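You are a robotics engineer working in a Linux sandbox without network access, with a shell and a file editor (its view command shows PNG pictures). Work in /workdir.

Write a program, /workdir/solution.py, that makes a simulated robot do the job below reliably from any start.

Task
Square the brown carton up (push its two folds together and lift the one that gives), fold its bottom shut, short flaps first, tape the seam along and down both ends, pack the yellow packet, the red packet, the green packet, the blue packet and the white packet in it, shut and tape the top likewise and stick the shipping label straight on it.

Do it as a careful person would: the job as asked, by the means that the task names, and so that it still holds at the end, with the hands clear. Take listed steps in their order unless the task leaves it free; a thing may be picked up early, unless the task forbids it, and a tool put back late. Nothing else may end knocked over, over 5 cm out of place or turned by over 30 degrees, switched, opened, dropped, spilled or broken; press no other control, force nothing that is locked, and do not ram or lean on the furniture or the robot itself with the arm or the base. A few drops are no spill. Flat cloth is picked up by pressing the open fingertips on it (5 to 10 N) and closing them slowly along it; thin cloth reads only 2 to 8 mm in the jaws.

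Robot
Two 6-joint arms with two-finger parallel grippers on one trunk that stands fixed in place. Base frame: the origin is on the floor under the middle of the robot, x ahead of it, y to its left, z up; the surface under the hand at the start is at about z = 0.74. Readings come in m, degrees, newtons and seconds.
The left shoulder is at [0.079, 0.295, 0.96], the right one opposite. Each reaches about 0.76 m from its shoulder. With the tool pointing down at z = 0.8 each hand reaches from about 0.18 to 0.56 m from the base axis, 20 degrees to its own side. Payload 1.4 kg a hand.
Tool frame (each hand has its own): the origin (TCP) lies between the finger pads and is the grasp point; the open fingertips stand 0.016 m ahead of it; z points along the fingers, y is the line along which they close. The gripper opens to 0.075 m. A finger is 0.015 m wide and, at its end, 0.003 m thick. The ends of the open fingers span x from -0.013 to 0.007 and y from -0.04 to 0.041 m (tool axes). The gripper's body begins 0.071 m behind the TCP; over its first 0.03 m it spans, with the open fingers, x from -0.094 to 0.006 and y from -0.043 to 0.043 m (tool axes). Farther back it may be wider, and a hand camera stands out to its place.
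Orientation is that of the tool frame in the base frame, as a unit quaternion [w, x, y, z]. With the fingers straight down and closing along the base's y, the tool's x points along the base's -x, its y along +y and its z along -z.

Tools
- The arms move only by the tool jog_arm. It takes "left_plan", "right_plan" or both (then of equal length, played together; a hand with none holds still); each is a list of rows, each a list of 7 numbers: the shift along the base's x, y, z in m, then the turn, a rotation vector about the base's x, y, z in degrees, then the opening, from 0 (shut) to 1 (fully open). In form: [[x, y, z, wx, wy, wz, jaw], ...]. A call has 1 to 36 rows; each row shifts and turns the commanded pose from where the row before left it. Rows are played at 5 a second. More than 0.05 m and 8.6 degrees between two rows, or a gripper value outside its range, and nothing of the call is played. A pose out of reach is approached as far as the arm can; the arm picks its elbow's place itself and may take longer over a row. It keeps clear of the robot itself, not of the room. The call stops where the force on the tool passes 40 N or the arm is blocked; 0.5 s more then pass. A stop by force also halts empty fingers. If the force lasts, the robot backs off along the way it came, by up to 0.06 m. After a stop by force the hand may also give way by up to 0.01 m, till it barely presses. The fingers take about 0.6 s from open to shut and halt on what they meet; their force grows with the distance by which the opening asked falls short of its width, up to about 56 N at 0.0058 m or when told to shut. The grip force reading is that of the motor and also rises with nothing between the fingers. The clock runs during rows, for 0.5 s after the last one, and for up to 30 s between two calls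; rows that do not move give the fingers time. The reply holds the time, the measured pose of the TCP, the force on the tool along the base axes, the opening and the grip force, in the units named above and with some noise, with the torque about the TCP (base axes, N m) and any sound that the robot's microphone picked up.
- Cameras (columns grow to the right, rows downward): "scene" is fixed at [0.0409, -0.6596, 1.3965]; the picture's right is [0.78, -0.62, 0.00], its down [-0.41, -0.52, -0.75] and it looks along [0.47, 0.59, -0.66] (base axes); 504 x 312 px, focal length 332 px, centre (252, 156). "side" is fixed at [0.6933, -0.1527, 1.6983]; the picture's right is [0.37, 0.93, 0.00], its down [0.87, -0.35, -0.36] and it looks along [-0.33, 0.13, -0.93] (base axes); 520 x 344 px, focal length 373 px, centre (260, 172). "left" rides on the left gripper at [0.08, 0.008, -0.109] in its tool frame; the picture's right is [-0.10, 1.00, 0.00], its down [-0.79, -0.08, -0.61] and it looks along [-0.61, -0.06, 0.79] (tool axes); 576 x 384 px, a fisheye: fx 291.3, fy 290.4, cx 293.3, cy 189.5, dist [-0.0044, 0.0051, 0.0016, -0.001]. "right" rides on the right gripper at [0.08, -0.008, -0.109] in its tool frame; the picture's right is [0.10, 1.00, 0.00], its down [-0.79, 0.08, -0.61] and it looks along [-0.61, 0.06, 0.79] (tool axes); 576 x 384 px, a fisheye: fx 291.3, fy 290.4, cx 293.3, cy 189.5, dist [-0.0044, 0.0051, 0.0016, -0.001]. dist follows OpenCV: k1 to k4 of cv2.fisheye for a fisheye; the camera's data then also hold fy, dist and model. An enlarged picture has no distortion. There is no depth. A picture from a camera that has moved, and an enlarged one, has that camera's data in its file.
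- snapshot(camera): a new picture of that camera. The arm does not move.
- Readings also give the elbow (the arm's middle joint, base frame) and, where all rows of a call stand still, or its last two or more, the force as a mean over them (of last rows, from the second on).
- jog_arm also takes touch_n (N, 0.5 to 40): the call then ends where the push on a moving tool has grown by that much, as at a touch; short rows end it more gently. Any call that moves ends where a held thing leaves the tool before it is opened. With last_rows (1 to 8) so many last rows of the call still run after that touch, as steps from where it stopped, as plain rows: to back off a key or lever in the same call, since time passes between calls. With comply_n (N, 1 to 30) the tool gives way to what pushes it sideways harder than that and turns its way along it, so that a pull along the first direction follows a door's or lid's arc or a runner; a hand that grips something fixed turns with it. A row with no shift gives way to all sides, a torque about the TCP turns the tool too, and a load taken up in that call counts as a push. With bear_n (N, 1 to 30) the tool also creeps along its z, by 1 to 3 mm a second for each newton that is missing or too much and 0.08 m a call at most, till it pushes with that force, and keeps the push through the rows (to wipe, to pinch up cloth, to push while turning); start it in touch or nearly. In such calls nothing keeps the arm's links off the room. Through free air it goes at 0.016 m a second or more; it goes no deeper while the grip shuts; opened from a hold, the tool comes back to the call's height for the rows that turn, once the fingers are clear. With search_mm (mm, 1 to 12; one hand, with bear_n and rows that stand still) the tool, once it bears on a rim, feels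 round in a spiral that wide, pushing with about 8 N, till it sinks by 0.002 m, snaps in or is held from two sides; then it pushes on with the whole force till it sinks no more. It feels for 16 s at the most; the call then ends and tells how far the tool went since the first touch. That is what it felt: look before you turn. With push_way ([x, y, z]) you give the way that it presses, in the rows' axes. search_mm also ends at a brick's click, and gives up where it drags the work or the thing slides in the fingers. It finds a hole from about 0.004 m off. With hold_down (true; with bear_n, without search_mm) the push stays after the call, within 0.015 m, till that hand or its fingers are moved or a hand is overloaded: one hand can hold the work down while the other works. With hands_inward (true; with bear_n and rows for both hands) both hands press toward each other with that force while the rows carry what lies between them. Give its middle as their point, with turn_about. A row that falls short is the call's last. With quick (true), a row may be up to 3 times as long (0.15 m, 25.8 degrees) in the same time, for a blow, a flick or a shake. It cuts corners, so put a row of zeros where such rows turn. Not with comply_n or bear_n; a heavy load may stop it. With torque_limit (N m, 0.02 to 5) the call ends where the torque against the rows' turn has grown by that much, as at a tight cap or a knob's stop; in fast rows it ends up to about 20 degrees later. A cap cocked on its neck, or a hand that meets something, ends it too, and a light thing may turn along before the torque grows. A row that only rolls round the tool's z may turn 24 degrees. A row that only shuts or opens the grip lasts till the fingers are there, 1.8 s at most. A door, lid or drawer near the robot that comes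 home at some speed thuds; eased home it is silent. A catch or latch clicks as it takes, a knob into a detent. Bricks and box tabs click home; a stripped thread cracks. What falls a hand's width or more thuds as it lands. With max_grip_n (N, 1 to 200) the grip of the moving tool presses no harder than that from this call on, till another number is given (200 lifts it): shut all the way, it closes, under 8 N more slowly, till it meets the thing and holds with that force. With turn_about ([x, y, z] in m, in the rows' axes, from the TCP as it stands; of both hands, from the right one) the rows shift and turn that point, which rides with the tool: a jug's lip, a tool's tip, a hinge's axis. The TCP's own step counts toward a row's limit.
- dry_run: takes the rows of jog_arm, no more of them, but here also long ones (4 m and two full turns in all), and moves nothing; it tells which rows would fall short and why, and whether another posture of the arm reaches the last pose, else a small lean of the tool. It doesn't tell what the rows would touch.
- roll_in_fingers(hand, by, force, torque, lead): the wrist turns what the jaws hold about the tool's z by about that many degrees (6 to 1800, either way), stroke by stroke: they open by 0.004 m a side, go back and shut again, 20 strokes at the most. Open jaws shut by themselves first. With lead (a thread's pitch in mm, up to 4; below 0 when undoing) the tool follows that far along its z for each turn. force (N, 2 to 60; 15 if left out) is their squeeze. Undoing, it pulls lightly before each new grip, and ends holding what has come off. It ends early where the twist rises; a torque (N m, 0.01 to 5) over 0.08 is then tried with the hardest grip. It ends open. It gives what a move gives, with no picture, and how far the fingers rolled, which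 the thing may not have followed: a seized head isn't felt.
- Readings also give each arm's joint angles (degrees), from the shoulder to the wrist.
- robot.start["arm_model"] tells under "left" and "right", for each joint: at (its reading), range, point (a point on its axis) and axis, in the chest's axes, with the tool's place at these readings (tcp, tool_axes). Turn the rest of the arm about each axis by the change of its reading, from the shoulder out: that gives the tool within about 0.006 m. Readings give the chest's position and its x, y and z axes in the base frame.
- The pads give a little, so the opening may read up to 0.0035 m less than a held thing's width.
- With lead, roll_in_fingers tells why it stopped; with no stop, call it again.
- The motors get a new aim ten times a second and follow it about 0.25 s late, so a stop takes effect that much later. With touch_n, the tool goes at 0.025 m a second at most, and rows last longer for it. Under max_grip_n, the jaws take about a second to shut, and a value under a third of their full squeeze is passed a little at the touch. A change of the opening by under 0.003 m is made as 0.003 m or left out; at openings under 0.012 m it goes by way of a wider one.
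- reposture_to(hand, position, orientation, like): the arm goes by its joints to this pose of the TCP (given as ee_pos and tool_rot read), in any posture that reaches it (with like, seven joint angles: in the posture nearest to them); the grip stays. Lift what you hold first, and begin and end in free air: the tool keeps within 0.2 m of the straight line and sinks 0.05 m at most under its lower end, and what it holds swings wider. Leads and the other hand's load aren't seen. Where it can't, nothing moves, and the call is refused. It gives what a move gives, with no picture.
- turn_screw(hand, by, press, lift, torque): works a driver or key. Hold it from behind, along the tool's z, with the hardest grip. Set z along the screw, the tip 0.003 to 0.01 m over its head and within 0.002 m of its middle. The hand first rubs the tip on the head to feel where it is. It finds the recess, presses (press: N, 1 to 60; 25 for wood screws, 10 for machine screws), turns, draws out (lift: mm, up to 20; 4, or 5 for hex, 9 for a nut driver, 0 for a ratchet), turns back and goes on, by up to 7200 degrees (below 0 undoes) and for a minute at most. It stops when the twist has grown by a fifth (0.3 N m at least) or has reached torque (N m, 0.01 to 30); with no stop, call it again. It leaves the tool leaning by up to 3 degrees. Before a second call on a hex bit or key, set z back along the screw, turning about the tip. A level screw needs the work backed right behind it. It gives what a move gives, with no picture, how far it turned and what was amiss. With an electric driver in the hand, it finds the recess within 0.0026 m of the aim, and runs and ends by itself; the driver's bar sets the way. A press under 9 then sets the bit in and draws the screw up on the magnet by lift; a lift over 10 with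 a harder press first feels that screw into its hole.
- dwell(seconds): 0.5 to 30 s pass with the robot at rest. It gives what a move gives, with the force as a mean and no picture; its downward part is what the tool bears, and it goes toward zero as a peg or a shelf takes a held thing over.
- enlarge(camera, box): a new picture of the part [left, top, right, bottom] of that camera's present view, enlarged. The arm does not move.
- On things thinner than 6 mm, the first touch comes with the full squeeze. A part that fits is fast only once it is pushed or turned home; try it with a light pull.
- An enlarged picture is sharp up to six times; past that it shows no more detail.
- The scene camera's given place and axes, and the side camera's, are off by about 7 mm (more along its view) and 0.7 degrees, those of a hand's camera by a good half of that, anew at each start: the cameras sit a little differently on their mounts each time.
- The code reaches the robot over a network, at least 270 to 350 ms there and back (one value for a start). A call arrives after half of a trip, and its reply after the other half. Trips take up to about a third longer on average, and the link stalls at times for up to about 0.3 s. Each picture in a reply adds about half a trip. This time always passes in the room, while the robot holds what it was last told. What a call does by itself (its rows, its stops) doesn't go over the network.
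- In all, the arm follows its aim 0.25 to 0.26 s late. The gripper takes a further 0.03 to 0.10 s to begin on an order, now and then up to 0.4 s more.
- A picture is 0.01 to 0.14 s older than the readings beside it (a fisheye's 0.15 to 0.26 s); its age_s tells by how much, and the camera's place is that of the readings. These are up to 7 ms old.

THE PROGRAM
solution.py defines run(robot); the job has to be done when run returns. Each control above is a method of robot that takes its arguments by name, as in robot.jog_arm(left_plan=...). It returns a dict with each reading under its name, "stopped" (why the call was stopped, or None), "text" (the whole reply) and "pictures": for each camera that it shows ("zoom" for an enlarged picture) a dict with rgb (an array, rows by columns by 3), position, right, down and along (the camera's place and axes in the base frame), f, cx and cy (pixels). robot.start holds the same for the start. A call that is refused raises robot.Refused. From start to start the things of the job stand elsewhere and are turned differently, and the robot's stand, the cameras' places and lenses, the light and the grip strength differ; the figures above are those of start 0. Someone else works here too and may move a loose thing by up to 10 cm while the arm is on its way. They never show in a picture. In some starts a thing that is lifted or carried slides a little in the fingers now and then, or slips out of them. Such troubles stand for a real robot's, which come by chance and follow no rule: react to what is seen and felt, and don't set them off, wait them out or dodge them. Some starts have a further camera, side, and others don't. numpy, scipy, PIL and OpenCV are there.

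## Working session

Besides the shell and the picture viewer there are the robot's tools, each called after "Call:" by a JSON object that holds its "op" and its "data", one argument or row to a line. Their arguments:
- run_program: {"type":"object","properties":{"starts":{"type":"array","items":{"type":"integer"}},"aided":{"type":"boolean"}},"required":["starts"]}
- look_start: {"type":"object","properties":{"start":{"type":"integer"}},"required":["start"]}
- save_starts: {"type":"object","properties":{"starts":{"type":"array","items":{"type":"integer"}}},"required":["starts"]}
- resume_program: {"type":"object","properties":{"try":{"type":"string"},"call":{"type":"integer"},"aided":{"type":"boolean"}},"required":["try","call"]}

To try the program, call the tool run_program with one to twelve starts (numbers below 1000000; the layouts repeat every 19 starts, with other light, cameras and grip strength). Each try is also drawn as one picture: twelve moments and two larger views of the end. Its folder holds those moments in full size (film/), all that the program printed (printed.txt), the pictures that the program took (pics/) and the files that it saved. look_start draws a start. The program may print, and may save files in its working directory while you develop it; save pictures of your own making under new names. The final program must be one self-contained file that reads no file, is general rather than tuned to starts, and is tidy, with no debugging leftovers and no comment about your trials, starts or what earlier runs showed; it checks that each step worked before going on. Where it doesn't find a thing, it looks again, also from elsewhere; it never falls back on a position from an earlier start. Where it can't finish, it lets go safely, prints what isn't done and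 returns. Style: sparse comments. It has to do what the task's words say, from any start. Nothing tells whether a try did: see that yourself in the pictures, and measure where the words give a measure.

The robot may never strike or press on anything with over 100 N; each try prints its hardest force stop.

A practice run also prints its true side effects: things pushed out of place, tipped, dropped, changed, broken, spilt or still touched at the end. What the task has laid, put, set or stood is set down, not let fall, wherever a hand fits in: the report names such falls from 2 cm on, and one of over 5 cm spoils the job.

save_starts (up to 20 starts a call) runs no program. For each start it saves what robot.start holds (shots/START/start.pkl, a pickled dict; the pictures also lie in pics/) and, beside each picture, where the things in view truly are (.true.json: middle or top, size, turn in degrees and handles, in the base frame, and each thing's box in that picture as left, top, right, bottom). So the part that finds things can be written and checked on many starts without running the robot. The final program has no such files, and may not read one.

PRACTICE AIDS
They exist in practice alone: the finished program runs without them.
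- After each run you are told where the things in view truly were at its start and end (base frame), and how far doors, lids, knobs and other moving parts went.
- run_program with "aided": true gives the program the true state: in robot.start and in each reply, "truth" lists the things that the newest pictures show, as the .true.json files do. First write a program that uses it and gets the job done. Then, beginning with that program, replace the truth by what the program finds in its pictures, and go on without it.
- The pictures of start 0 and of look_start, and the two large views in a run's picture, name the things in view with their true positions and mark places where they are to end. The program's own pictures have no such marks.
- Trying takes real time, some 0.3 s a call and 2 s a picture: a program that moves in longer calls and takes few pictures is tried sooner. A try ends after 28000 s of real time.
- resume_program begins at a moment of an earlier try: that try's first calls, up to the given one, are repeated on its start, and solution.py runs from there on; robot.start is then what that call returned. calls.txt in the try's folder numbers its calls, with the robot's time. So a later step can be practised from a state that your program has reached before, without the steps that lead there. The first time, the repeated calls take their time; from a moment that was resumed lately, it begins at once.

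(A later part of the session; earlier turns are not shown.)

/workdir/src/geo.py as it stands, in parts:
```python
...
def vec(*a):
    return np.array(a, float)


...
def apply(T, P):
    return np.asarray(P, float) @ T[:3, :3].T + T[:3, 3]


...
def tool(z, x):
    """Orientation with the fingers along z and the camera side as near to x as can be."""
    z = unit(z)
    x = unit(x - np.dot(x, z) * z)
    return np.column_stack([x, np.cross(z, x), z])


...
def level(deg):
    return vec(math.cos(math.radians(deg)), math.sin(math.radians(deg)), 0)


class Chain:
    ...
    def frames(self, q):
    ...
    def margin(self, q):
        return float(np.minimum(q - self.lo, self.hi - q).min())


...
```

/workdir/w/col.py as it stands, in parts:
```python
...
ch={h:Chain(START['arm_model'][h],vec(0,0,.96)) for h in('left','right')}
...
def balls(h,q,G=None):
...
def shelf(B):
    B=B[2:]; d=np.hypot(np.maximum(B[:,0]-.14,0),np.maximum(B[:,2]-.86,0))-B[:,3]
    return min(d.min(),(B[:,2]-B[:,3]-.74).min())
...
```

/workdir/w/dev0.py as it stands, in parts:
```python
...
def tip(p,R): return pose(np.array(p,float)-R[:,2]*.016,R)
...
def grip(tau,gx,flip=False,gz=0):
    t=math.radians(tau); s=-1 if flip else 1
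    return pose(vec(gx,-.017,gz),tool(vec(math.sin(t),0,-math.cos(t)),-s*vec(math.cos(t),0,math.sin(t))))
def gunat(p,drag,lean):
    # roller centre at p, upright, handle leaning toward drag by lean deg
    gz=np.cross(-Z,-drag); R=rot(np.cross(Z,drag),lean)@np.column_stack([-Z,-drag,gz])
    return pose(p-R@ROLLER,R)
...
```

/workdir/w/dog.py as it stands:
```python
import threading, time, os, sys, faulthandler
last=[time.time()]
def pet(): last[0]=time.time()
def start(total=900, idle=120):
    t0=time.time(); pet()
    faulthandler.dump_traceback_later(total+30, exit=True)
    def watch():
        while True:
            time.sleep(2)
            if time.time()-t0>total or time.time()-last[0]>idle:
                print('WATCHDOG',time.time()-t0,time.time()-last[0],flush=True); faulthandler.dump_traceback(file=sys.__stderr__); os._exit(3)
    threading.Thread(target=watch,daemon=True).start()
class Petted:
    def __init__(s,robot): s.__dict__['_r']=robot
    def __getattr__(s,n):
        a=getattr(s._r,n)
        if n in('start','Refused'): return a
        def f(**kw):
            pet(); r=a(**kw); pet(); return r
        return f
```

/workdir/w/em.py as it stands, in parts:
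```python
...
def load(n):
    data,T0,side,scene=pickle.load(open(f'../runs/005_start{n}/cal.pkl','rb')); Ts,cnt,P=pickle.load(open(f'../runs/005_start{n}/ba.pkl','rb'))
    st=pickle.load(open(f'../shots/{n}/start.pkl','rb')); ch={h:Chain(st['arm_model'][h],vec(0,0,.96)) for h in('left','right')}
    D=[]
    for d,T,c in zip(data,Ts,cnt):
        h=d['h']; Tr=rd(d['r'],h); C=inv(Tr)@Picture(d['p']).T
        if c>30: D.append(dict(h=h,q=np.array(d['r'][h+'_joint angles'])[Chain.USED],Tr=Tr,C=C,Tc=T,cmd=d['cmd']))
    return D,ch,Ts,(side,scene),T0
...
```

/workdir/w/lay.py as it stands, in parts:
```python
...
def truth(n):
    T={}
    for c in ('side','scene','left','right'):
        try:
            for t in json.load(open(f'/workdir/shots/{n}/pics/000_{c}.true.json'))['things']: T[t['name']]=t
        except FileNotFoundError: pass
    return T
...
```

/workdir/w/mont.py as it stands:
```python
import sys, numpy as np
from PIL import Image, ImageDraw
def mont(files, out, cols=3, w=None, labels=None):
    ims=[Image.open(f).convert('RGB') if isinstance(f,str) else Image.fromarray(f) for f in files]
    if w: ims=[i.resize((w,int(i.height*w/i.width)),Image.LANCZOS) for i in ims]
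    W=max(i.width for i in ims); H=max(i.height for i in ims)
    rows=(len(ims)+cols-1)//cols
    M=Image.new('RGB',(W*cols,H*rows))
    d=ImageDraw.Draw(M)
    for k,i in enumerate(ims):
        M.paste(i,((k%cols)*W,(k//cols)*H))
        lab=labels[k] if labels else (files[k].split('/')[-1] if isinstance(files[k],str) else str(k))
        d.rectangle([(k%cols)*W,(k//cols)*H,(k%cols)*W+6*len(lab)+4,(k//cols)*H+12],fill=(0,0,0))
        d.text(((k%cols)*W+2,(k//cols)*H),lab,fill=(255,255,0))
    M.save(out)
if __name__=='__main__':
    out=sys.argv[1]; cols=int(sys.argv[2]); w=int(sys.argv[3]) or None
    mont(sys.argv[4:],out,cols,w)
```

Call:
{"op": "resume_program", "data": {
  "try": "050_start0",
  "call": 300,
  "aided": true
}}

```text
start 0: the program ran to its end; ended at 455 s after 21 calls; force stops 0; side effects: ct gun is still touched; picture: runs/051_start0/film.png
truly, at the start (base frame, m): brown carton middle [0.377, -0.099, 0.742], turned -89.0 degrees; yellow packet middle [0.328, 0.108, 0.757], turned 93.0 degrees; brown carton inside top [0.332, -0.1, 0.828], turned -89.0 degrees; red packet middle [0.227, 0.166, 0.757], turned 83.0 degrees; green packet middle [0.424, 0.13, 0.757], turned -78.0 degrees; blue packet middle [0.408, 0.246, 0.757], turned 23.0 degrees; white packet middle [0.558, 0.033, 0.757], turned -92.0 degrees; shipping label middle [0.582, 0.194, 0.815], turned -97.0 degrees; brown carton left bottom flap middle [0.286, -0.066, 0.749], turned to 0.0 degrees (shut 90.0, open 0.0); brown carton front bottom flap middle [0.283, -0.101, 0.742], turned to 0.0 degrees (shut 90.0, open 0.0); brown carton left wall middle [0.376, -0.064, 0.749], turned to 2.0 degrees (shut 90.0, open 0.0); brown carton back bottom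 flap middle [0.286, -0.271, 0.752], turned to 0.0 degrees (shut 90.0, open 0.0); brown carton left top flap middle [0.466, -0.062, 0.749], turned to 0.0 degrees (shut 90.0, open 0.0); label feeder middle [0.608, 0.191, 0.777], turned -97.0 degrees; brown carton front top flap middle [0.471, -0.097, 0.742], turned to 0.0 degrees (shut 90.0, open 0.0); brown carton back wall middle [0.38, -0.269, 0.752], turned to 178.0 degrees (shut 90.0, open 0.0)
truly, at the end (base frame, m): brown carton middle [0.318, -0.229, 0.876], turned -84.0 degrees; yellow packet middle [0.328, 0.108, 0.757], turned 93.0 degrees; brown carton inside top [0.404, -0.219, 0.921], turned -84.0 degrees; red packet middle [0.227, 0.166, 0.757], turned 83.0 degrees; green packet middle [0.424, 0.13, 0.757], turned -78.0 degrees; blue packet middle [0.408, 0.246, 0.757], turned 23.0 degrees; white packet middle [0.558, 0.033, 0.757], turned -92.0 degrees; shipping label middle [0.582, 0.194, 0.815], turned -97.0 degrees; red tape gun middle [0.408, -0.279, 1.279], turned -61.0 degrees; brown carton left wall middle [0.392, -0.101, 0.876], turned to 88.4 degrees (shut 90.0, open 0.0); brown carton left bottom flap middle [0.395, -0.144, 0.923], turned to 90.0 degrees (shut 90.0, open 0.0); brown carton left top flap middle [0.392, -0.101, 0.787], turned to 1.2 degrees (shut 90.0, open 0.0); brown carton front bottom flap middle [0.361, -0.224, 0.927], turned to 90.3 degrees (shut 90.0, open 0.0); label feeder middle [0.608, 0.191, 0.777], turned -97.0 degrees; brown carton back bottom flap middle [0.448, -0.219, 0.929], turned to 87.5 degrees (shut 90.0, open 0.0); brown carton right bottom flap middle [0.414, -0.3, 0.923], turned to 90.0 degrees (shut 90.0, open 0.0)
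truly, parts that move: brown carton left bottom flap turns from 90 (shut) to 0 (open) degrees: 0 at the start, 0 to 90 on the way, 90 at the end; brown carton front bottom flap turns from 90 (shut) to 0 (open) degrees: 0 at the start, 0 to 90.3 on the way, 90.3 at the end; brown carton left wall turns from 90 (shut) to 0 (open) degrees: 2 at the start, 2 to 88.4 on the way, 88.4 at the end; brown carton back bottom flap turns from 90 (shut) to 0 (open) degrees: 0 at the start, 0 to 87.5 on the way, 87.5 at the end; brown carton left top flap turns from 90 (shut) to 0 (open) degrees: 0 at the start, 0 to 1.2 on the way, 1.2 at the end; brown carton front top flap turns from 90 (shut) to 0 (open) degrees: 0 at the start, 0 to 0 on the way, 0 at the end; brown carton back wall turns from 90 (shut) to 0 (open) degrees: 178 at the start, 91.6 to 178 on the way, 91.6 at the end; brown carton right bottom flap turns from 90 (shut) to 0 (open) degrees: 90 at the start, 90 to 90 on the way, 90 at the end
```

```bash
cd /workdir; D=$(./last); echo $D; cut -c1-130 $D/log.txt; python3 w/mont.py /tmp/m.png 3 400 $D/a?.png; tail -1 $D/calls.txt
```

```text
/workdir/runs/051_start0
t439 r p[ 0.413 -0.259  1.213] e[  0.  -1. -18.] er3.4 F[ -4.4   0.7 -10.4] o0.0218 g56 q[ 10 -34 121   2  96  -8]
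   roller [0.0219 0.0159 0.0979] lean 5.0 tq [0.1, -0.13, -0.03] Fl [ 4.5 -2.3  1.9]
   C [0.318, -0.229, 0.876] -84.0 90 backB=88 frontB=90 leftB=90 leftW=88 rightB=90 rightW=88
   >> ['heard: snap']
t443 r p[ 0.412 -0.258  1.234] e[ -1.   1. -17.] er3.4 F[ -2.5  -1.9 -10. ] o0.0218 g56 q[ 11 -32 115   6  96  -8]
   roller [0.0198 0.0149 0.1187] lean 4.9 tq [0.08, -0.15, 0.0] Fl [ 2.6 -1.6  0.3]
   C [0.318, -0.229, 0.876] -84.0 90 backB=88 frontB=90 leftB=90 leftW=88 rightB=90 rightW=88
t446 r p[ 0.411 -0.257  1.254] e[ -0.   1. -16.] er3.4 F[ -1.5  -2.  -10.7] o0.0218 g56 q[ 11 -31 110  10  96  -8]
   roller [0.0192 0.0145 0.1396] lean 4.9 tq [0.1, -0.14, -0.04] Fl [ 3.1 -1.2  1.3]
   C [0.318, -0.229, 0.876] -84.0 90 backB=88 frontB=90 leftB=90 leftW=88 rightB=90 rightW=88
t449 r p[ 0.409 -0.257  1.281] e[ -1.   2. -19.] er3.3 F[-2.  -1.6 -9.7] o0.0218 g56 q[ 11 -28 102  16  96  -8]
   roller [0.0187 0.0117 0.1666] lean 4.9 tq [0.07, -0.15, 0.0] Fl [ 2.2 -2.3  1.4]
   C [0.318, -0.229, 0.876] -84.0 90 backB=88 frontB=90 leftB=90 leftW=88 rightB=90
t453 r p[ 0.408 -0.259  1.322] e[ -0.   0. -16.] er3.1 F[ -2.4   0.7 -10.8] o0.0218 g56 q[ 10 -24  88  24  96  -8]
   roller [0.0209 0.0122 0.207 ] lean 4.9 tq [0.12, -0.14, -0.03] Fl [ 2.3 -0.6 -0.2]
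   C [0.318, -0.229, 0.876] -84.0 90 backB=88 frontB=90 leftB=90 leftW=88 rightB=90
321 454.2 s enlarge
```

View /tmp/m.png

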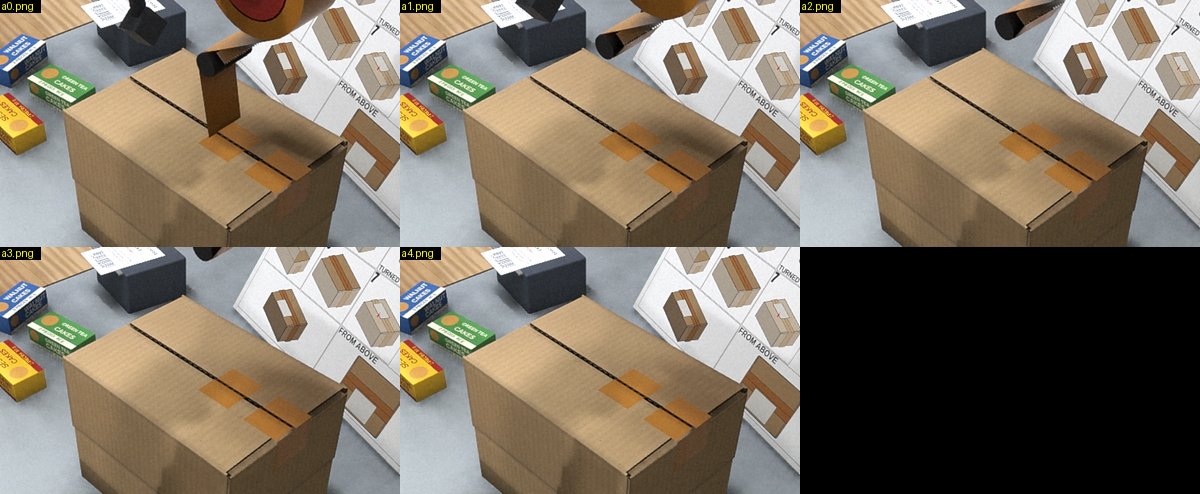

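```bash
cd /workdir
cat w/lay.py; cat > w/plot.py <<'E'
from dev0 import *
from lay import truth
im=np.full((4*330,5*400,3),255,np.uint8)
col={'yellow':(0,200,230),'red p':(0,0,220),'green':(0,160,0),'blue':(220,80,0),'white':(150,150,150),'feeder':(0,0,0),'gun':(200,0,200)}
for n in range(19):
    T=truth(n); ox,oy=(n%5)*400,(n//5)*330
    px=lambda p:(int(ox+170-p[1]*360),int(oy+320-p[0]*360))
    for x in np.arange(.1,.81,.1): cv2.line(im,px((x,.45)),px((x,-.62)),(235,235,235))
    for y in np.arange(-.6,.41,.1): cv2.line(im,px((.1,y)),px((.8,y)),(200,200,200) if abs(y)<.01 else (235,235,235))
    def rect(c,yaw,a,b,k):
        u=level(yaw); v=np.cross(Z,u); c=vec(*c); cv2.polylines(im,[np.array([px(c+u*a*i/2+v*b*j/2) for i,j in((1,1),(1,-1),(-1,-1),(-1,1))])],True,k,1)
    for name,t in T.items():
        for k,c in col.items():
            if k in name and 'size' in t: rect(t['centre'],t['yaw'],*t['size'][:2],c)
        if name in('brown carton','carton'): rect(vec(*t['centre'])+level(t['yaw'])*.085,t['yaw'],.41,.27,(30,90,140))
    cv2.putText(im,str(n),(ox+5,oy+20),0,.6,(0,0,0))
    cv2.circle(im,px((.06,.3)),4,(0,0,0)); cv2.circle(im,px((.06,-.3)),4,(0,0,0))
cv2.imwrite('/tmp/m.png',im)
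E
cd w; python3 plot.py
```

```text
from dev0 import *
from mont import mont
def truth(n):
    T={}
    for c in ('side','scene','left','right'):
        try:
            for t in json.load(open(f'/workdir/shots/{n}/pics/000_{c}.true.json'))['things']: T[t['name']]=t
        except FileNotFoundError: pass
    return T
if __name__=='__main__':
  ims=[]; s=.0032
  for n in range(19):
    S=pickle.load(open(f'../shots/{n}/start.pkl','rb')); T=truth(n)
    cam='side' if 'side' in S['pictures'] else 'scene'; pic=Picture(S['pictures'][cam])
    A,B=np.meshgrid(np.arange(.85,0,-s),np.arange(.5,-.7,-s),indexing='ij'); P=np.stack([A,B,A*0+.745],-1)
    uv=pic.project(P).astype(np.float32); im=cv2.remap(pic.rgb,uv[...,0],uv[...,1],cv2.INTER_LINEAR)
    px=lambda p:(int((.5-p[1])/s),int((.85-p[0])/s))
    def rect(c,yaw,a,b,col):
        u=level(yaw); v=np.cross(Z,u); cv2.polylines(im,[np.array([px(np.array(c)+u*a*i/2+v*b*j/2) for i,j in((1,1),(1,-1),(-1,-1),(-1,1))])],True,col,1)
    for k,t in T.items():
        if k=='brown carton': rect(np.array(t['centre'])+level(t['yaw'])*.085,t['yaw'],.41,.27,(0,255,255))
        elif 'packet' in k or 'feeder' in k or 'gun' in k: rect(t['centre'],t['yaw'],*t['size'][:2],(255,0,255))
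    for y in(-.3,0,.3): cv2.circle(im,px((.06,y)),4,(0,255,0),-1); cv2.circle(im,px((.4,y)),2,(0,255,0),-1)
    ims.append(im)
  mont(ims,'a.png',5)
```

View /tmp/m.png

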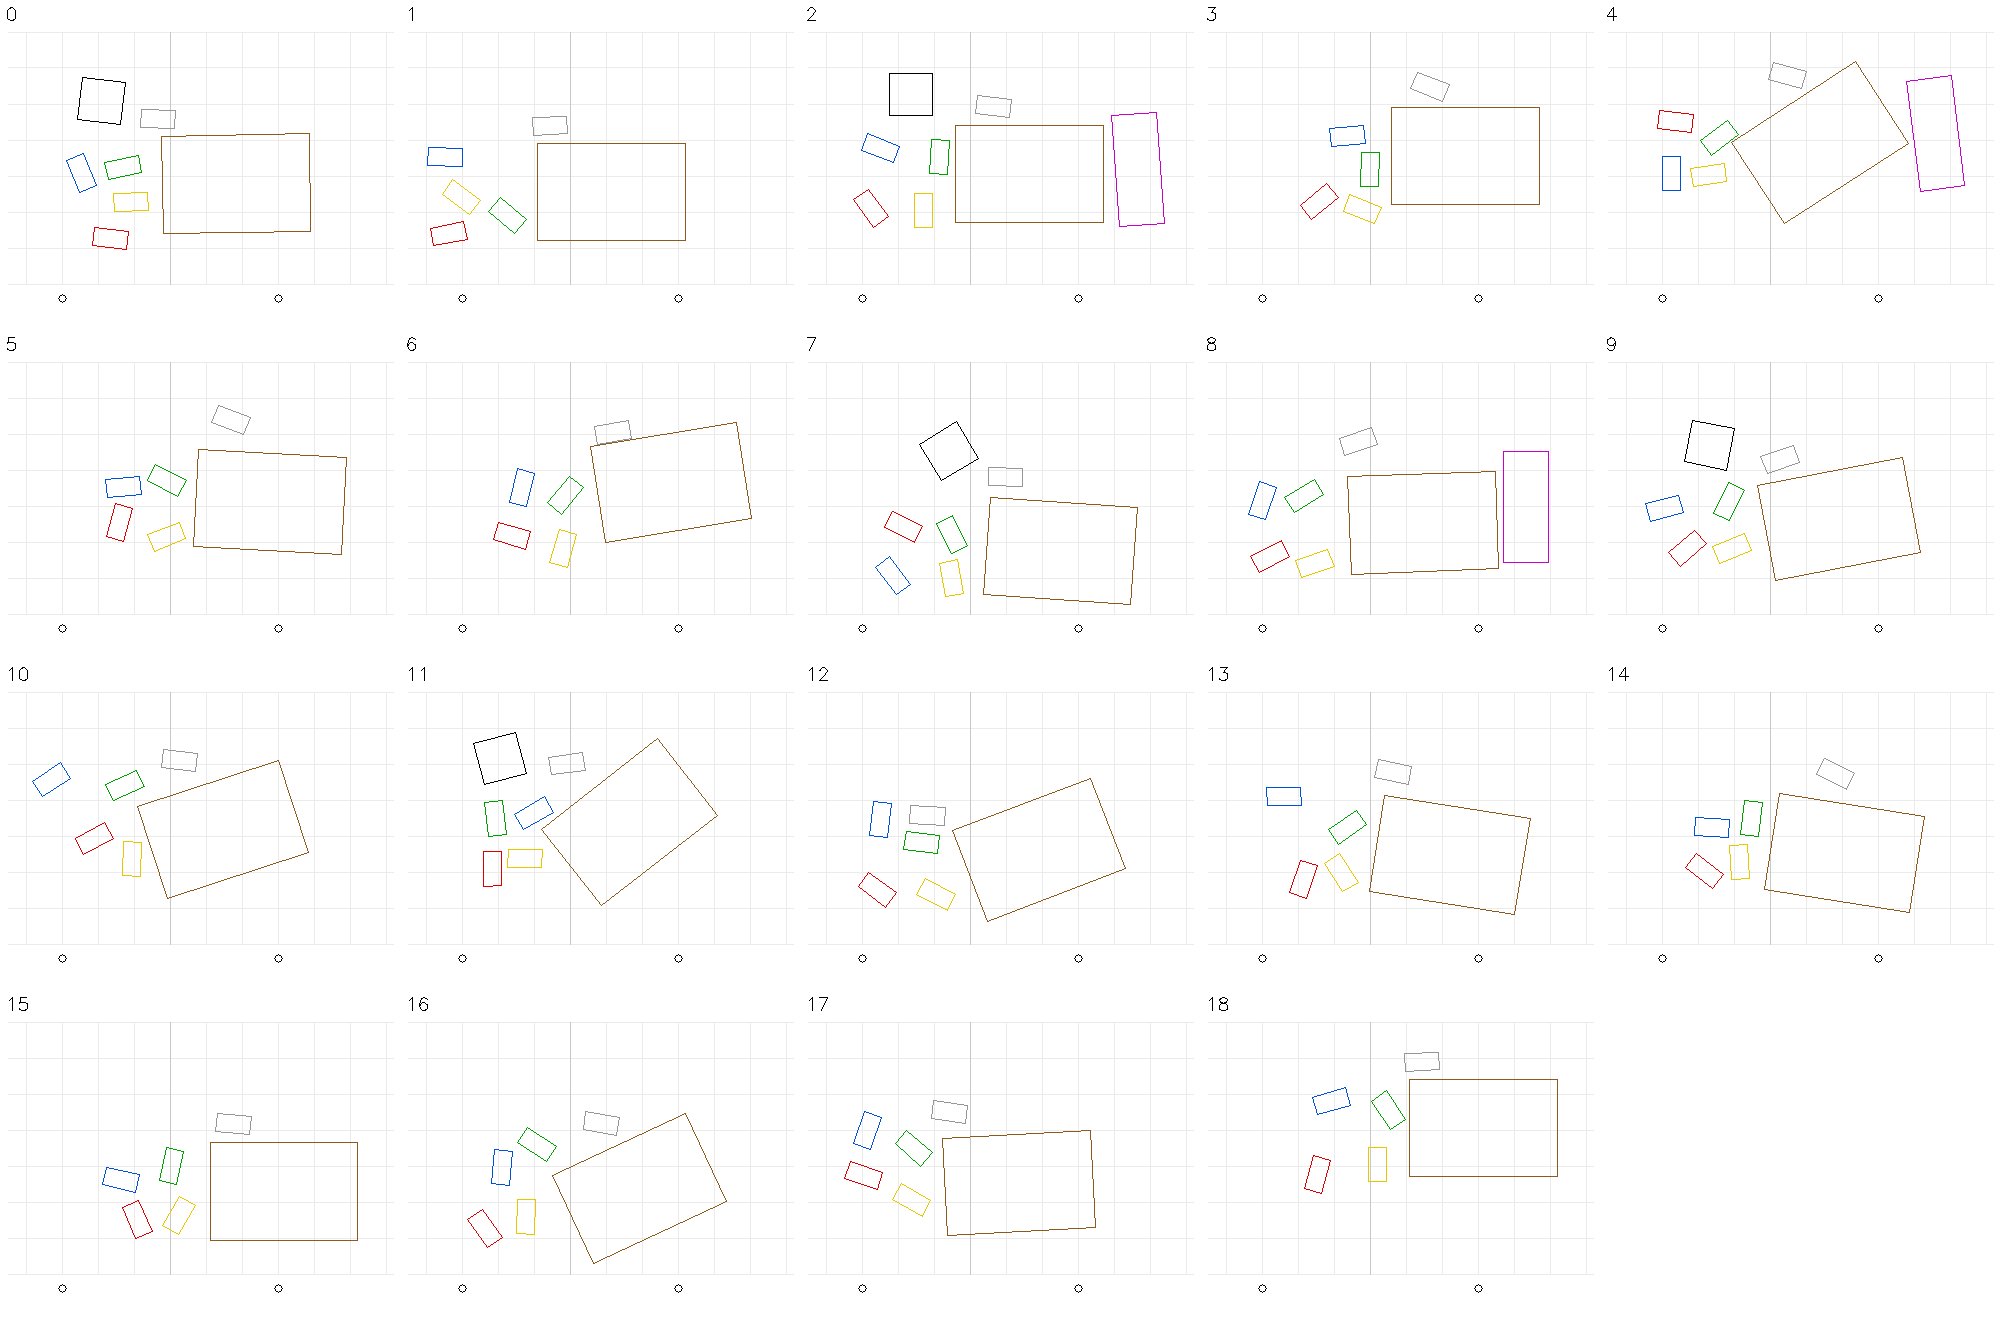

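```bash
cd /workdir; cat > w/t7.py <<'E'
from col import *
import itertools
rng=np.random.default_rng(0)
def vfk(c,Q):
    n=len(Q); R=np.tile(np.eye(3),(n,1,1)); t=np.zeros((n,3))
    for i in range(6):
        p=R@c.point[i]+t; R=R@Rotation.from_rotvec(np.radians(Q[:,i]-c.at[i])[:,None]*c.axis[i]).as_matrix(); t=p-R@c.point[i]
    return R@c.home[:3,:3], R@c.home[:3,3]+t
LIB={}
for H in(.929,.843):
    Q=rng.uniform([15,10,15,-30,35,-110],[80,80,120,82,145,110],(600000,6)); R,p=vfk(ch['left'],Q); tp=p+R[:,:,2]*.016
    k=(abs(tp[:,2]-H)<.004)&(R[:,2,2]<-.55)&(tp[:,1]<.05)&(tp[:,0]>.22)&(tp[:,0]<.6)
    Q,tp,R=Q[k],tp[k],R[k]; B=np.array([balls('left',q) for q in Q]); k=(B[:,-11:,2]-B[:,-11:,3]).min(1)>H-.004
    LIB[H]=Q[k],tp[k],R[k],B[k].astype(np.float32); print(k.sum())
for H in(.929,.843):
 print('H',H)
 Q,tp,R,LB=LIB[H]
 for hd in (85,100,115,130,145,160):
  for y in (-.10,-.15,-.20,-.255) if H<.9 else (-.15,-.2,-.255):
   s=''
   for x in(.36,.40,.44,.48):
      c=(x,y); u=-level(hd); v=np.cross(Z,u); d=tp-vec(x,y,0); k=np.where((abs(d@u)<.11)&(abs(d@v)<.075)&((abs(d@v)>.04)|(d@u>-.05)))[0]; best=None
      for tau,l2 in itertools.product((-10,5,20),(48,70,90)):
        g=grip(tau,-.045,True); K=[(.136,-.05,0),(.136,.012,0),(.06,.012,10),(-.06,.012,30),(-.12,.012,l2),(-.136,-.02,l2),(-.136,-.05,l2)]
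        P=[gunat(vec(*c,H)+u*a+Z*z,-u,l) for a,z,l in K]; q,m=ch['right'].ik(P[0]@g,vec(-20,-15,140,-25,60,0),60); mg=99; Bs=[]
        for G in P:
            q,m=ch['right'].ik(G@g,q,40); mg=min(mg,ch['right'].margin(q) if m<.001 else -99)
            if mg<7: break
            Bs.append(balls('right',q,G))
        if mg<7 or not len(k): continue
        sh=min(shelf(B) for B in Bs); B=np.vstack(Bs[-3:]).astype(np.float32); B=B[B[:,1]>-.25]; k=k[:500]
        gp=(np.linalg.norm(LB[k][:,:,None,:3]-B[None,None,:,:3],axis=3)-LB[k][:,:,None,3]-B[None,None,:,3]).min((1,2)); i=np.argsort(gp)[-min(3,len(k))]; sc=min(gp[i],sh+.02)
        if best is None or sc>best[0]: best=(sc,'g%3d s%2d m%2d t%3d l%d a%4d w%3d'%(gp[i]*1000,sh*1000,mg,tau,l2,d[k[i]]@u*1000,d[k[i]]@v*1000))
      s+=' | '+(best[1] if best else '-').ljust(32)
   print('%3d %5.2f'%(hd,y),s,flush=True)
E
cd w; timeout 570 python3 t7.py
```

```text
1943
2332
H 0.929
 85 -0.15  | g-32 s57 m 9 t  5 l48 a  45 w -3 | g 48 s57 m 9 t  5 l90 a   0 w 52 | g 50 s57 m12 t  5 l90 a  17 w-31 | g 41 s57 m21 t-10 l90 a  34 w -5
 85 -0.20  | g 32 s45 m 7 t  5 l90 a  19 w-14 | g 36 s57 m 9 t-10 l90 a   5 w 12 | g 30 s57 m15 t-10 l90 a -32 w-68 | g 30 s57 m18 t  5 l90 a -43 w-31
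 85 -0.26  | g 20 s32 m 8 t-10 l90 a -28 w-13 | g 20 s57 m12 t-10 l90 a -51 w-73 | g 20 s57 m18 t-10 l90 a -45 w-32 | g 12 s57 m24 t-10 l90 a -42 w-51
100 -0.15  | g 22 s42 m 9 t-10 l70 a  12 w-12 | g 25 s 0 m16 t  5 l90 a -24 w-12 | g 45 s31 m22 t-10 l90 a  65 w-41 | g 47 s57 m 9 t 20 l90 a  -1 w-28
100 -0.20  | g 14 s42 m11 t-10 l70 a -60 w 41 | g 27 s 0 m17 t  5 l90 a -39 w 12 | g 39 s29 m15 t-10 l90 a  14 w-46 | g 40 s56 m18 t-10 l90 a -47 w-65
100 -0.26  | g -3 s57 m15 t  5 l70 a -93 w-63 | g 19 s 0 m11 t  5 l90 a -74 w-73 | g 22 s40 m 9 t 20 l90 a -82 w-49 | g 20 s52 m 9 t-10 l90 a  -7 w-64
115 -0.15  | g 24 s57 m18 t  5 l70 a -27 w-38 | g 26 s41 m11 t-10 l70 a -47 w-71 | g 18 s43 m12 t-10 l70 a -97 w 74 | g 51 s 8 m10 t-10 l90 a  24 w-51
115 -0.20  | g 20 s57 m19 t  5 l70 a -52 w-46 | g 11 s57 m24 t  5 l70 a  -7 w-68 | g  1 s57 m24 t  5 l70 a -82 w 49 | g 26 s 0 m16 t 20 l90 a -22 w-64
115 -0.26  | g  4 s57 m 7 t 20 l70 a -61 w 42 | g -4 s57 m18 t  5 l70 a -46 w-47 | g -9 s57 m18 t  5 l70 a-102 w-67 | g 15 s 0 m 7 t 20 l90 a -24 w-60
130 -0.15  | g 46 s57 m13 t-10 l48 a -35 w 65 | g 32 s57 m14 t-10 l48 a  -2 w 67 | g 16 s56 m19 t  5 l70 a -76 w 66 | g 14 s57 m16 t-10 l48 a -39 w 61
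130 -0.20  | g 48 s57 m17 t  5 l70 a -38 w 66 | g 40 s56 m15 t  5 l70 a -41 w 69 | g 26 s56 m15 t  5 l70 a -66 w 52 | g 10 s56 m15 t  5 l70 a -57 w 60
130 -0.26  | g 42 s57 m10 t  5 l70 a  73 w 37 | g 33 s57 m 8 t  5 l70 a-106 w 71 | g 22 s56 m 8 t  5 l70 a-109 w 74 | g -1 s56 m10 t  5 l70 a -76 w 60
145 -0.15  | g 94 s57 m14 t  5 l48 a -17 w 72 | g 78 s57 m13 t  5 l48 a   2 w 55 | g 71 s56 m10 t  5 l70 a   8 w 73 | g 56 s56 m11 t  5 l70 a -43 w 49
145 -0.20  | g 79 s57 m 8 t  5 l48 a -20 w 74 | g 80 s57 m13 t 20 l70 a   3 w 63 | g 65 s57 m10 t 20 l70 a -50 w 67 | g 31 s57 m10 t  5 l48 a -13 w 56
145 -0.26  | g 47 s57 m16 t 20 l48 a  85 w 34 | g 24 s57 m16 t 20 l48 a-103 w 56 | -                                | -                               
160 -0.15  | g139 s57 m19 t 20 l48 a  54 w 67 | g110 s57 m16 t 20 l48 a  72 w 61 | -                                | g 83 s57 m 7 t  5 l48 a  71 w 69
160 -0.20  | -                                | -                                | -                                | -                               
160 -0.26  | -                                | -                                | -                                | -                               
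H 0.843
 85 -0.10  | -                                | -                                | g-14 s36 m12 t  5 l48 a   6 w-64 | g-16 s36 m18 t  5 l48 a -22 w-57
 85 -0.15  | -                                | g-22 s36 m12 t 20 l48 a  82 w 57 | g 18 s36 m11 t  5 l70 a -16 w-61 | g 18 s36 m17 t  5 l70 a -55 w-61
 85 -0.20  | g -2 s36 m11 t 20 l48 a  41 w-18 | g -3 s36 m13 t 20 l48 a  44 w-58 | g 35 s10 m13 t  5 l90 a  16 w  2 | g 36 s10 m18 t  5 l90 a  20 w-37
 85 -0.26  | g 10 s36 m12 t 20 l48 a-108 w-40 | g 13 s10 m10 t  5 l90 a -48 w 27 | g 16 s10 m17 t  5 l90 a   1 w-20 | g 15 s10 m21 t  5 l90 a -27 w-59
100 -0.10  | g-21 s36 m12 t 20 l48 a  37 w-38 | g 21 s 2 m13 t  5 l70 a -42 w -2 | g 38 s36 m20 t  5 l70 a -52 w-71 | g 33 s36 m24 t  5 l70 a  26 w -3
100 -0.15  | g -5 s36 m 7 t  5 l48 a -58 w-70 | g 23 s 2 m14 t  5 l70 a -18 w-64 | g 25 s36 m21 t  5 l70 a -49 w-28 | g 56 s10 m 9 t 20 l90 a   7 w-72
100 -0.20  | g 21 s-28 m10 t  5 l70 a -25 w-25 | g 23 s 2 m17 t  5 l70 a  -2 w-35 | g 40 s10 m 7 t 20 l90 a  40 w 21 | g 31 s10 m11 t 20 l90 a   0 w-49
100 -0.26  | g 14 s-28 m11 t  5 l70 a -45 w 10 | g 10 s 2 m11 t  5 l70 a   7 w-66 | g 22 s10 m 9 t 20 l90 a  28 w  0 | g 13 s10 m13 t 20 l90 a  -5 w-27
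115 -0.10  | g 15 s21 m16 t  5 l48 a -42 w-33 | g  5 s36 m24 t  5 l48 a -29 w 51 | g  7 s-11 m15 t 20 l70 a -46 w-69 | g 30 s 7 m25 t  5 l70 a  21 w-28
115 -0.15  | g 18 s-4 m 7 t 20 l70 a -72 w 46 | g 12 s-10 m11 t 20 l70 a -41 w-32 | g 12 s-12 m16 t 20 l70 a -79 w-65 | g 28 s 7 m16 t  5 l70 a -22 w  5
115 -0.20  | g 25 s-4 m 7 t 20 l70 a -19 w 70 | g 18 s-10 m12 t 20 l70 a -76 w-63 | g 12 s-12 m17 t 20 l70 a -60 w-61 | g  8 s 7 m 7 t  5 l70 a -30 w-57
115 -0.26  | g 19 s-4 m 7 t 20 l70 a -87 w 47 | g 12 s-11 m13 t 20 l70 a -12 w-53 | g  4 s-13 m19 t 20 l70 a -82 w-70 | g-11 s12 m24 t 20 l70 a -78 w-62
130 -0.10  | g 26 s13 m20 t  5 l48 a  14 w 73 | g 24 s31 m19 t  5 l48 a -51 w 45 | g  6 s36 m19 t  5 l48 a -40 w 26 | g 22 s-14 m28 t 20 l70 a -11 w-72
130 -0.15  | g 48 s36 m23 t 20 l48 a -41 w 46 | g 31 s31 m14 t  5 l48 a  12 w 57 | g 34 s36 m14 t  5 l48 a -59 w 66 | g 18 s-14 m21 t 20 l70 a -52 w-67
130 -0.20  | g 55 s36 m22 t 20 l48 a  50 w 72 | g 39 s31 m10 t  5 l48 a  17 w 40 | g 30 s36 m 9 t  5 l48 a  52 w 71 | g 12 s36 m10 t  5 l48 a -57 w 68
130 -0.26  | g 62 s36 m14 t 20 l48 a   4 w 50 | g 30 s36 m12 t 20 l48 a -10 w 38 | g 17 s36 m12 t 20 l48 a  27 w 54 | g -1 s36 m15 t 20 l48 a  -3 w 73
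145 -0.10  | g 89 s32 m27 t 20 l48 a 100 w 37 | g 77 s36 m25 t 20 l48 a  96 w 71 | g 68 s36 m 9 t  5 l48 a  -5 w 58 | g 65 s36 m10 t  5 l48 a -13 w 54
145 -0.15  | g 96 s32 m17 t 20 l48 a  73 w 74 | g 93 s36 m14 t 20 l48 a  46 w 74 | g 67 s36 m14 t 20 l48 a  -5 w 29 | g 55 s36 m16 t 20 l48 a  61 w 65
145 -0.20  | g 92 s32 m 8 t 20 l48 a  40 w 26 | -                                | -                                | -                               
145 -0.26  | -                                | -                                | -                                | -                               
160 -0.10  | g130 s15 m 8 t 20 l48 a  95 w 36 | -                                | -                                | g101 s36 m 7 t 20 l48 a  57 w 58
160 -0.15  | -                                | -                                | -                                | -                               
160 -0.20  | -                                | -                                | -                                | -                               
160 -0.26  | -                                | -                                | -                                | -                               
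```

```bash
cd /workdir
cat > w/t8.py <<'E'
from col import *
from scipy.optimize import minimize
import itertools
NAMES=['base']*2+['upper']*7+['fore']*7+['l4']*3+['j5']*3+['hand%d'%i for i in range(12)]+['gun%d'%i for i in range(9)]
def gp(A,B):
    D=np.linalg.norm(A[:,None,:3]-B[None,:,:3],axis=2)-A[:,None,3]-B[None,:,3]; i,j=np.unravel_index(D.argmin(),D.shape); return D.min(),NAMES[i]+str(i),NAMES[j%43]+'/'+str(j//43)
def rights(c,u,H,tau,l2):
    g=grip(tau,-.042,True,-.007); K=[(.136,-.05,0),(.136,.012,0),(.06,.012,10),(-.06,.012,30),(-.11,.012,l2),(-.136,-.02,l2),(-.136,-.05,l2)]
    P=[gunat(vec(*c,H)+u*a+Z*z,-u,l) for a,z,l in K]; q,m=ch['right'].ik(P[0]@g,vec(-20,-15,140,-25,60,0),60); mg=99; Bs=[]
    for G in P:
        q,m=ch['right'].ik(G@g,q,40); mg=min(mg,ch['right'].margin(q) if m<.001 else -99); Bs.append(balls('right',q,G))
    return mg,Bs,q
def lpose(c,u,H,x):
    v=np.cross(Z,u); a,w,tu,tv,sp=x
    return tip(vec(*c,H)+u*a+v*w,tool(-Z+u*math.tan(math.radians(tu))+v*math.tan(math.radians(tv)),rot(Z,sp)@-u))
def bestleft(c,u,H,B):
    def f(x,o=False):
        q,m=ch['left'].ik(lpose(c,u,H,x*[.001,.001,1,1,1]),vec(50,50,45,60,80,-20),25); L=balls('left',q); g=gp(L,B)
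        if o: return g,q
        return -g[0]*1000+m*5000+max(0,8-ch['left'].margin(q))*5+max(0,abs(x[0])-105)+max(0,abs(x[1])-72)+max(0,H-.002-(L[-11:,2]-L[-11:,3]).min())*3000
    r=min((minimize(f,np.array(x,float),method='Nelder-Mead',options=dict(maxfev=250,initial_simplex=np.array(x)+np.vstack([np.zeros(5),np.diag([30,30,12,12,30])]))) for x in([0,-50,25,10,30],[-30,50,30,0,0])),key=lambda r:r.fun)
    return r.x,f(r.x,True)
if __name__=='__main__':
  for H,c,hd in((.929,(.404,-.217),96),(.929,(.40,-.25),90),(.843,(.43,-.18),96)):
    u=-level(hd)
    for tau,l2 in itertools.product((5,18),(60,75,90,105)):
        mg,Bs,q=rights(c,u,H,tau,l2)
        if mg<3: print(H,c,tau,l2,'-',q.round()); continue
        x,(g,ql)=bestleft(c,u,H,np.vstack(Bs[-3:]))
        print(H,c,tau,l2,'m%d sh%d'%(mg,1000*min(shelf(B) for B in Bs)),q.round(),'gap%d'%(g[0]*1000),g[1:],x.round(),ql.round(),flush=True)
E
cd w; timeout 570 python3 t8.py
```

```text
0.929 (0.404, -0.217) 5 60 m21 sh57 [ 68.  29. 112. -45. 157. -54.] gap-8 ('fore12', 'j5/0') [-102.  -72.   13.   33.   67.] [ 65.  35.  70.  52. 116.  41.]
0.929 (0.404, -0.217) 5 75 m19 sh57 [ 70.  42. 106. -55. 159. -72.] gap27 ('hand527', 'gun0/0') [-46. -72.  37.  23.  51.] [60. 32. 79. 28. 93. 31.]
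0.929 (0.404, -0.217) 5 90 m17 sh29 [ 71.  55. 101. -66. 160. -90.] gap42 ('hand325', 'gun1/0') [  6. -72.  45.   9.  24.] [59. 43. 64. 29. 79.  9.]
0.929 (0.404, -0.217) 5 105 m9 sh4 [  71.   67.   96.  -77.  160. -108.] gap52 ('fore11', 'fore/0') [ 18. -72.  44.  -5.  11.] [57. 54. 43. 44. 68. -2.]
0.929 (0.404, -0.217) 18 60 m12 sh57 [ 68.  33.  93.   1. 165. -25.] gap-27 ('fore12', 'l4/0') [-105.  -70.   33.    4.   27.] [53. 30. 79. 40. 76.  3.]
0.929 (0.404, -0.217) 18 75 m7 sh57 [ 70.  45.  90. -16. 170. -47.] gap7 ('j519', 'gun0/0') [-66. -68.  27.  11.  61.] [55. 39. 64. 49. 86. 37.]
0.929 (0.404, -0.217) 18 90 m5 sh39 [ 71.  61.  88. -58. 173. -90.] gap38 ('fore12', 'fore/0') [-42. -70.  27.  21.  65.] [60. 41. 62. 46. 97. 43.]
0.929 (0.404, -0.217) 18 105 - [  71.   81.   74.  -88.  171. -118.]
0.929 (0.4, -0.25) 5 60 m19 sh57 [ 64.  29. 113. -45. 158. -54.] gap-12 ('fore13', 'fore/0') [-99. -71.  24.  19.   4.] [ 63.  38.  66.  47.  95. -28.]
0.929 (0.4, -0.25) 5 75 m17 sh57 [ 66.  42. 107. -55. 160. -71.] gap19 ('hand527', 'gun0/0') [-48. -62.  36.  22.  53.] [58. 39. 68. 33. 88. 28.]
0.929 (0.4, -0.25) 5 90 m16 sh51 [ 66.  55. 101. -66. 161. -90.] gap31 ('hand325', 'gun1/0') [ -8. -46.  47.  13.  13.] [ 58.  46.  59.  28.  75. -12.]
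0.929 (0.4, -0.25) 5 105 m9 sh30 [  66.   67.   96.  -78.  161. -109.] gap39 ('fore12', 'fore/0') [ 19. -53.  53.   5.  11.] [57. 51. 54. 26. 67. -6.]
0.929 (0.4, -0.25) 18 60 m11 sh57 [ 64.  33.  92.   5. 166. -22.] gap-44 ('fore11', 'l4/0') [-94. -15.  34.  12.  22.] [ 51.  44.  57.  46.  78. -11.]
0.929 (0.4, -0.25) 18 75 m6 sh57 [ 65.  45.  89. -11. 171. -43.] gap-3 ('fore12', 'fore/0') [-77. -72.  39.   9.  35.] [55. 36. 72. 35. 75. 10.]
0.929 (0.4, -0.25) 18 90 m3 sh57 [ 66.  60.  88. -58. 174. -90.] gap26 ('fore13', 'fore/0') [-46. -51.  31.  23.  52.] [59. 45. 55. 43. 92. 24.]
0.929 (0.4, -0.25) 18 105 - [  66.   82.   73.  -88.  173. -118.]
0.843 (0.43, -0.18) 5 60 m19 sh36 [ 67.  49. 101. -55. 155. -55.] gap14 ('fore12', 'fore/0') [-28. -38.  28.  20.  39.] [54. 48. 68. 32. 92. 10.]
0.843 (0.43, -0.18) 5 75 m19 sh36 [ 69.  63.  90. -59. 158. -72.] gap36 ('fore11', 'fore/0') [-16. -48.  26.  14.  55.] [53. 52. 60. 39. 88. 28.]
0.843 (0.43, -0.18) 5 90 m19 sh10 [ 70.  76.  79. -65. 159. -90.] gap51 ('fore12', 'fore/0') [ 14. -69.  39.  -1.  19.] [53. 53. 61. 31. 70. -0.]
0.843 (0.43, -0.18) 5 105 m9 sh-52 [  70.   90.   67.  -70.  158. -108.] gap64 ('j519', 'gun1/0') [ 54.  43.  46.   0. -34.] [ 48.  69.  36.  35.  65. -70.]
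0.843 (0.43, -0.18) 18 60 m13 sh36 [ 67.  50.  84. -10. 164. -28.] gap-10 ('fore12', 'fore/0') [-58. -48.  23.  13.  65.] [50. 45. 72. 37. 88. 35.]
0.843 (0.43, -0.18) 18 75 m8 sh36 [ 69.  65.  74. -24. 169. -51.] gap23 ('fore12', 'fore/0') [-44. -34.  26.  18.  49.] [52. 47. 70. 34. 90. 19.]
0.843 (0.43, -0.18) 18 90 m6 sh10 [ 70.  83.  61. -54. 172. -90.] gap49 ('hand1133', 'gun0/0') [ -4. -54.  32.   6.  23.] [53. 54. 57. 38. 79. -2.]
0.843 (0.43, -0.18) 18 105 - [  70.  117.   14.  -66.  170. -118.]
```

```bash
cd /workdir/w; cat > t9.py <<'E'
from col import *
gf=grip(5,-.042,True,gz=-.007); c=ch['right']
for run,t0 in(('051_start0',353),):
  for t,cmd,jaw,q in pickle.load(open(f'../runs/{run}/state.pkl','rb'))[-30:]:
    if t<t0: continue
    qc,m=c.ik(cmd['right'],q['right']); T,pts,ax=c.frames(q['right']); G=T@inv(gf)
    tau=np.cross(ax,apply(G,vec(.02,0,0))-pts)@Z
    print(round(t),(qc-q['right']).round(1),tau.round(2))
E
python3 t9.py
```

```text
372 [-0.6 -0.1 -0.7 -4.5 -1.6 -1.2] [ 0.   -0.38 -0.45 -0.2  -0.01 -0.02]
374 [-0.6 -0.2 -0.6 -4.  -1.3 -1.1] [ 0.   -0.38 -0.45 -0.21 -0.01 -0.02]
377 [-0.6 -0.2 -0.5 -4.  -1.3 -1.1] [ 0.   -0.38 -0.46 -0.21 -0.01 -0.02]
379 [-0.4  0.2 -0.4 -5.9 -0.5 -0.1] [ 0.   -0.37 -0.45 -0.22 -0.   -0.03]
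382 [-0.6 -0.5  0.3 -3.9 -0.5  0.1] [ 0.   -0.37 -0.46 -0.23 -0.   -0.03]
384 [-0.5 -0.4 -0.  -2.7 -2.2  1.5] [ 0.   -0.36 -0.46 -0.23 -0.   -0.03]
386 [-0.4 -0.3 -0.6 -1.8 -2.3  1.5] [ 0.   -0.36 -0.47 -0.23 -0.   -0.03]
388 [-0.1 -0.2 -0.3 -1.6 -3.2  2.6] [ 0.   -0.36 -0.47 -0.23 -0.   -0.03]
390 [-0.  -0.6 -0.5 -1.4 -3.   2.6] [ 0.   -0.36 -0.47 -0.23 -0.   -0.03]
393 [-0.4 -0.4 -0.1 -1.2 -4.   4.3] [ 0.   -0.36 -0.47 -0.23 -0.   -0.03]
394 [-0.2 -0.8 -0.2 -1.4 -4.   4.4] [ 0.   -0.36 -0.47 -0.23 -0.   -0.03]
397 [-0.1 -0.6 -0.1 -0.9 -4.9  5.6] [ 0.   -0.36 -0.47 -0.23 -0.   -0.03]
398 [-0.2 -0.1 -0.4  0.  -4.6  4.5] [ 0.   -0.36 -0.48 -0.23 -0.   -0.02]
403 [-0.7 -0.1 -0.3  0.4  0.1 -2.7] [ 0.   -0.35 -0.48 -0.23 -0.   -0.03]
407 [-0.4 -0.3 -0.2 -4.1 -0.7 -1.2] [ 0.   -0.35 -0.48 -0.23 -0.   -0.03]
409 [-0.5 -0.3 -0.4 -3.4 -0.4 -0.7] [ 0.   -0.34 -0.49 -0.24 -0.   -0.03]
411 [-1.  -0.1 -0.4 -3.2 -1.2 -0.8] [ 0.   -0.34 -0.49 -0.23 -0.   -0.03]
413 [-0.8 -0.4 -0.2 -2.9 -0.6 -0.3] [ 0.   -0.34 -0.49 -0.23  0.   -0.03]
416 [-0.6 -0.3  0.  -1.6 -0.7 -0.6] [ 0.   -0.34 -0.49 -0.23  0.   -0.03]
418 [-0.3 -0.3 -0.1 -1.1 -0.3 -0.2] [ 0.   -0.33 -0.48 -0.23  0.   -0.03]
420 [-0.6  0.1  0.1  2.1 -0.7 -0.5] [ 0.   -0.33 -0.48 -0.23  0.   -0.03]
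422 [-0.3 -0.2  0.2  2.6 -0.7  0. ] [ 0.   -0.33 -0.48 -0.23  0.   -0.03]
428 [-0.2 -0.3 -0.8 -3.2 -0.4 -0.3] [ 0.   -0.33 -0.48 -0.23 -0.   -0.03]
431 [-0.3 -0.2 -0.7 -3.2 -0.4 -0.3] [ 0.   -0.33 -0.48 -0.23 -0.   -0.03]
435 [-0.3 -0.2 -0.7 -3.3 -0.4 -0.3] [ 0.   -0.33 -0.48 -0.23 -0.   -0.03]
439 [-0.  -0.1 -0.9 -2.5 -0.6 -0.4] [ 0.   -0.33 -0.48 -0.24 -0.   -0.03]
443 [-0.3 -0.1 -0.6 -2.7 -0.5 -0.4] [ 0.   -0.33 -0.47 -0.24 -0.   -0.03]
446 [-0.4 -0.2 -0.4 -2.7 -0.5 -0.4] [ 0.   -0.33 -0.47 -0.24 -0.   -0.03]
449 [-0.5  0.4 -1.2 -2.5 -0.5 -0.4] [ 0.   -0.33 -0.45 -0.24 -0.   -0.03]
453 [-0.1  0.1 -1.  -2.3 -0.4 -0.4] [ 0.   -0.33 -0.43 -0.24 -0.   -0.03]
```

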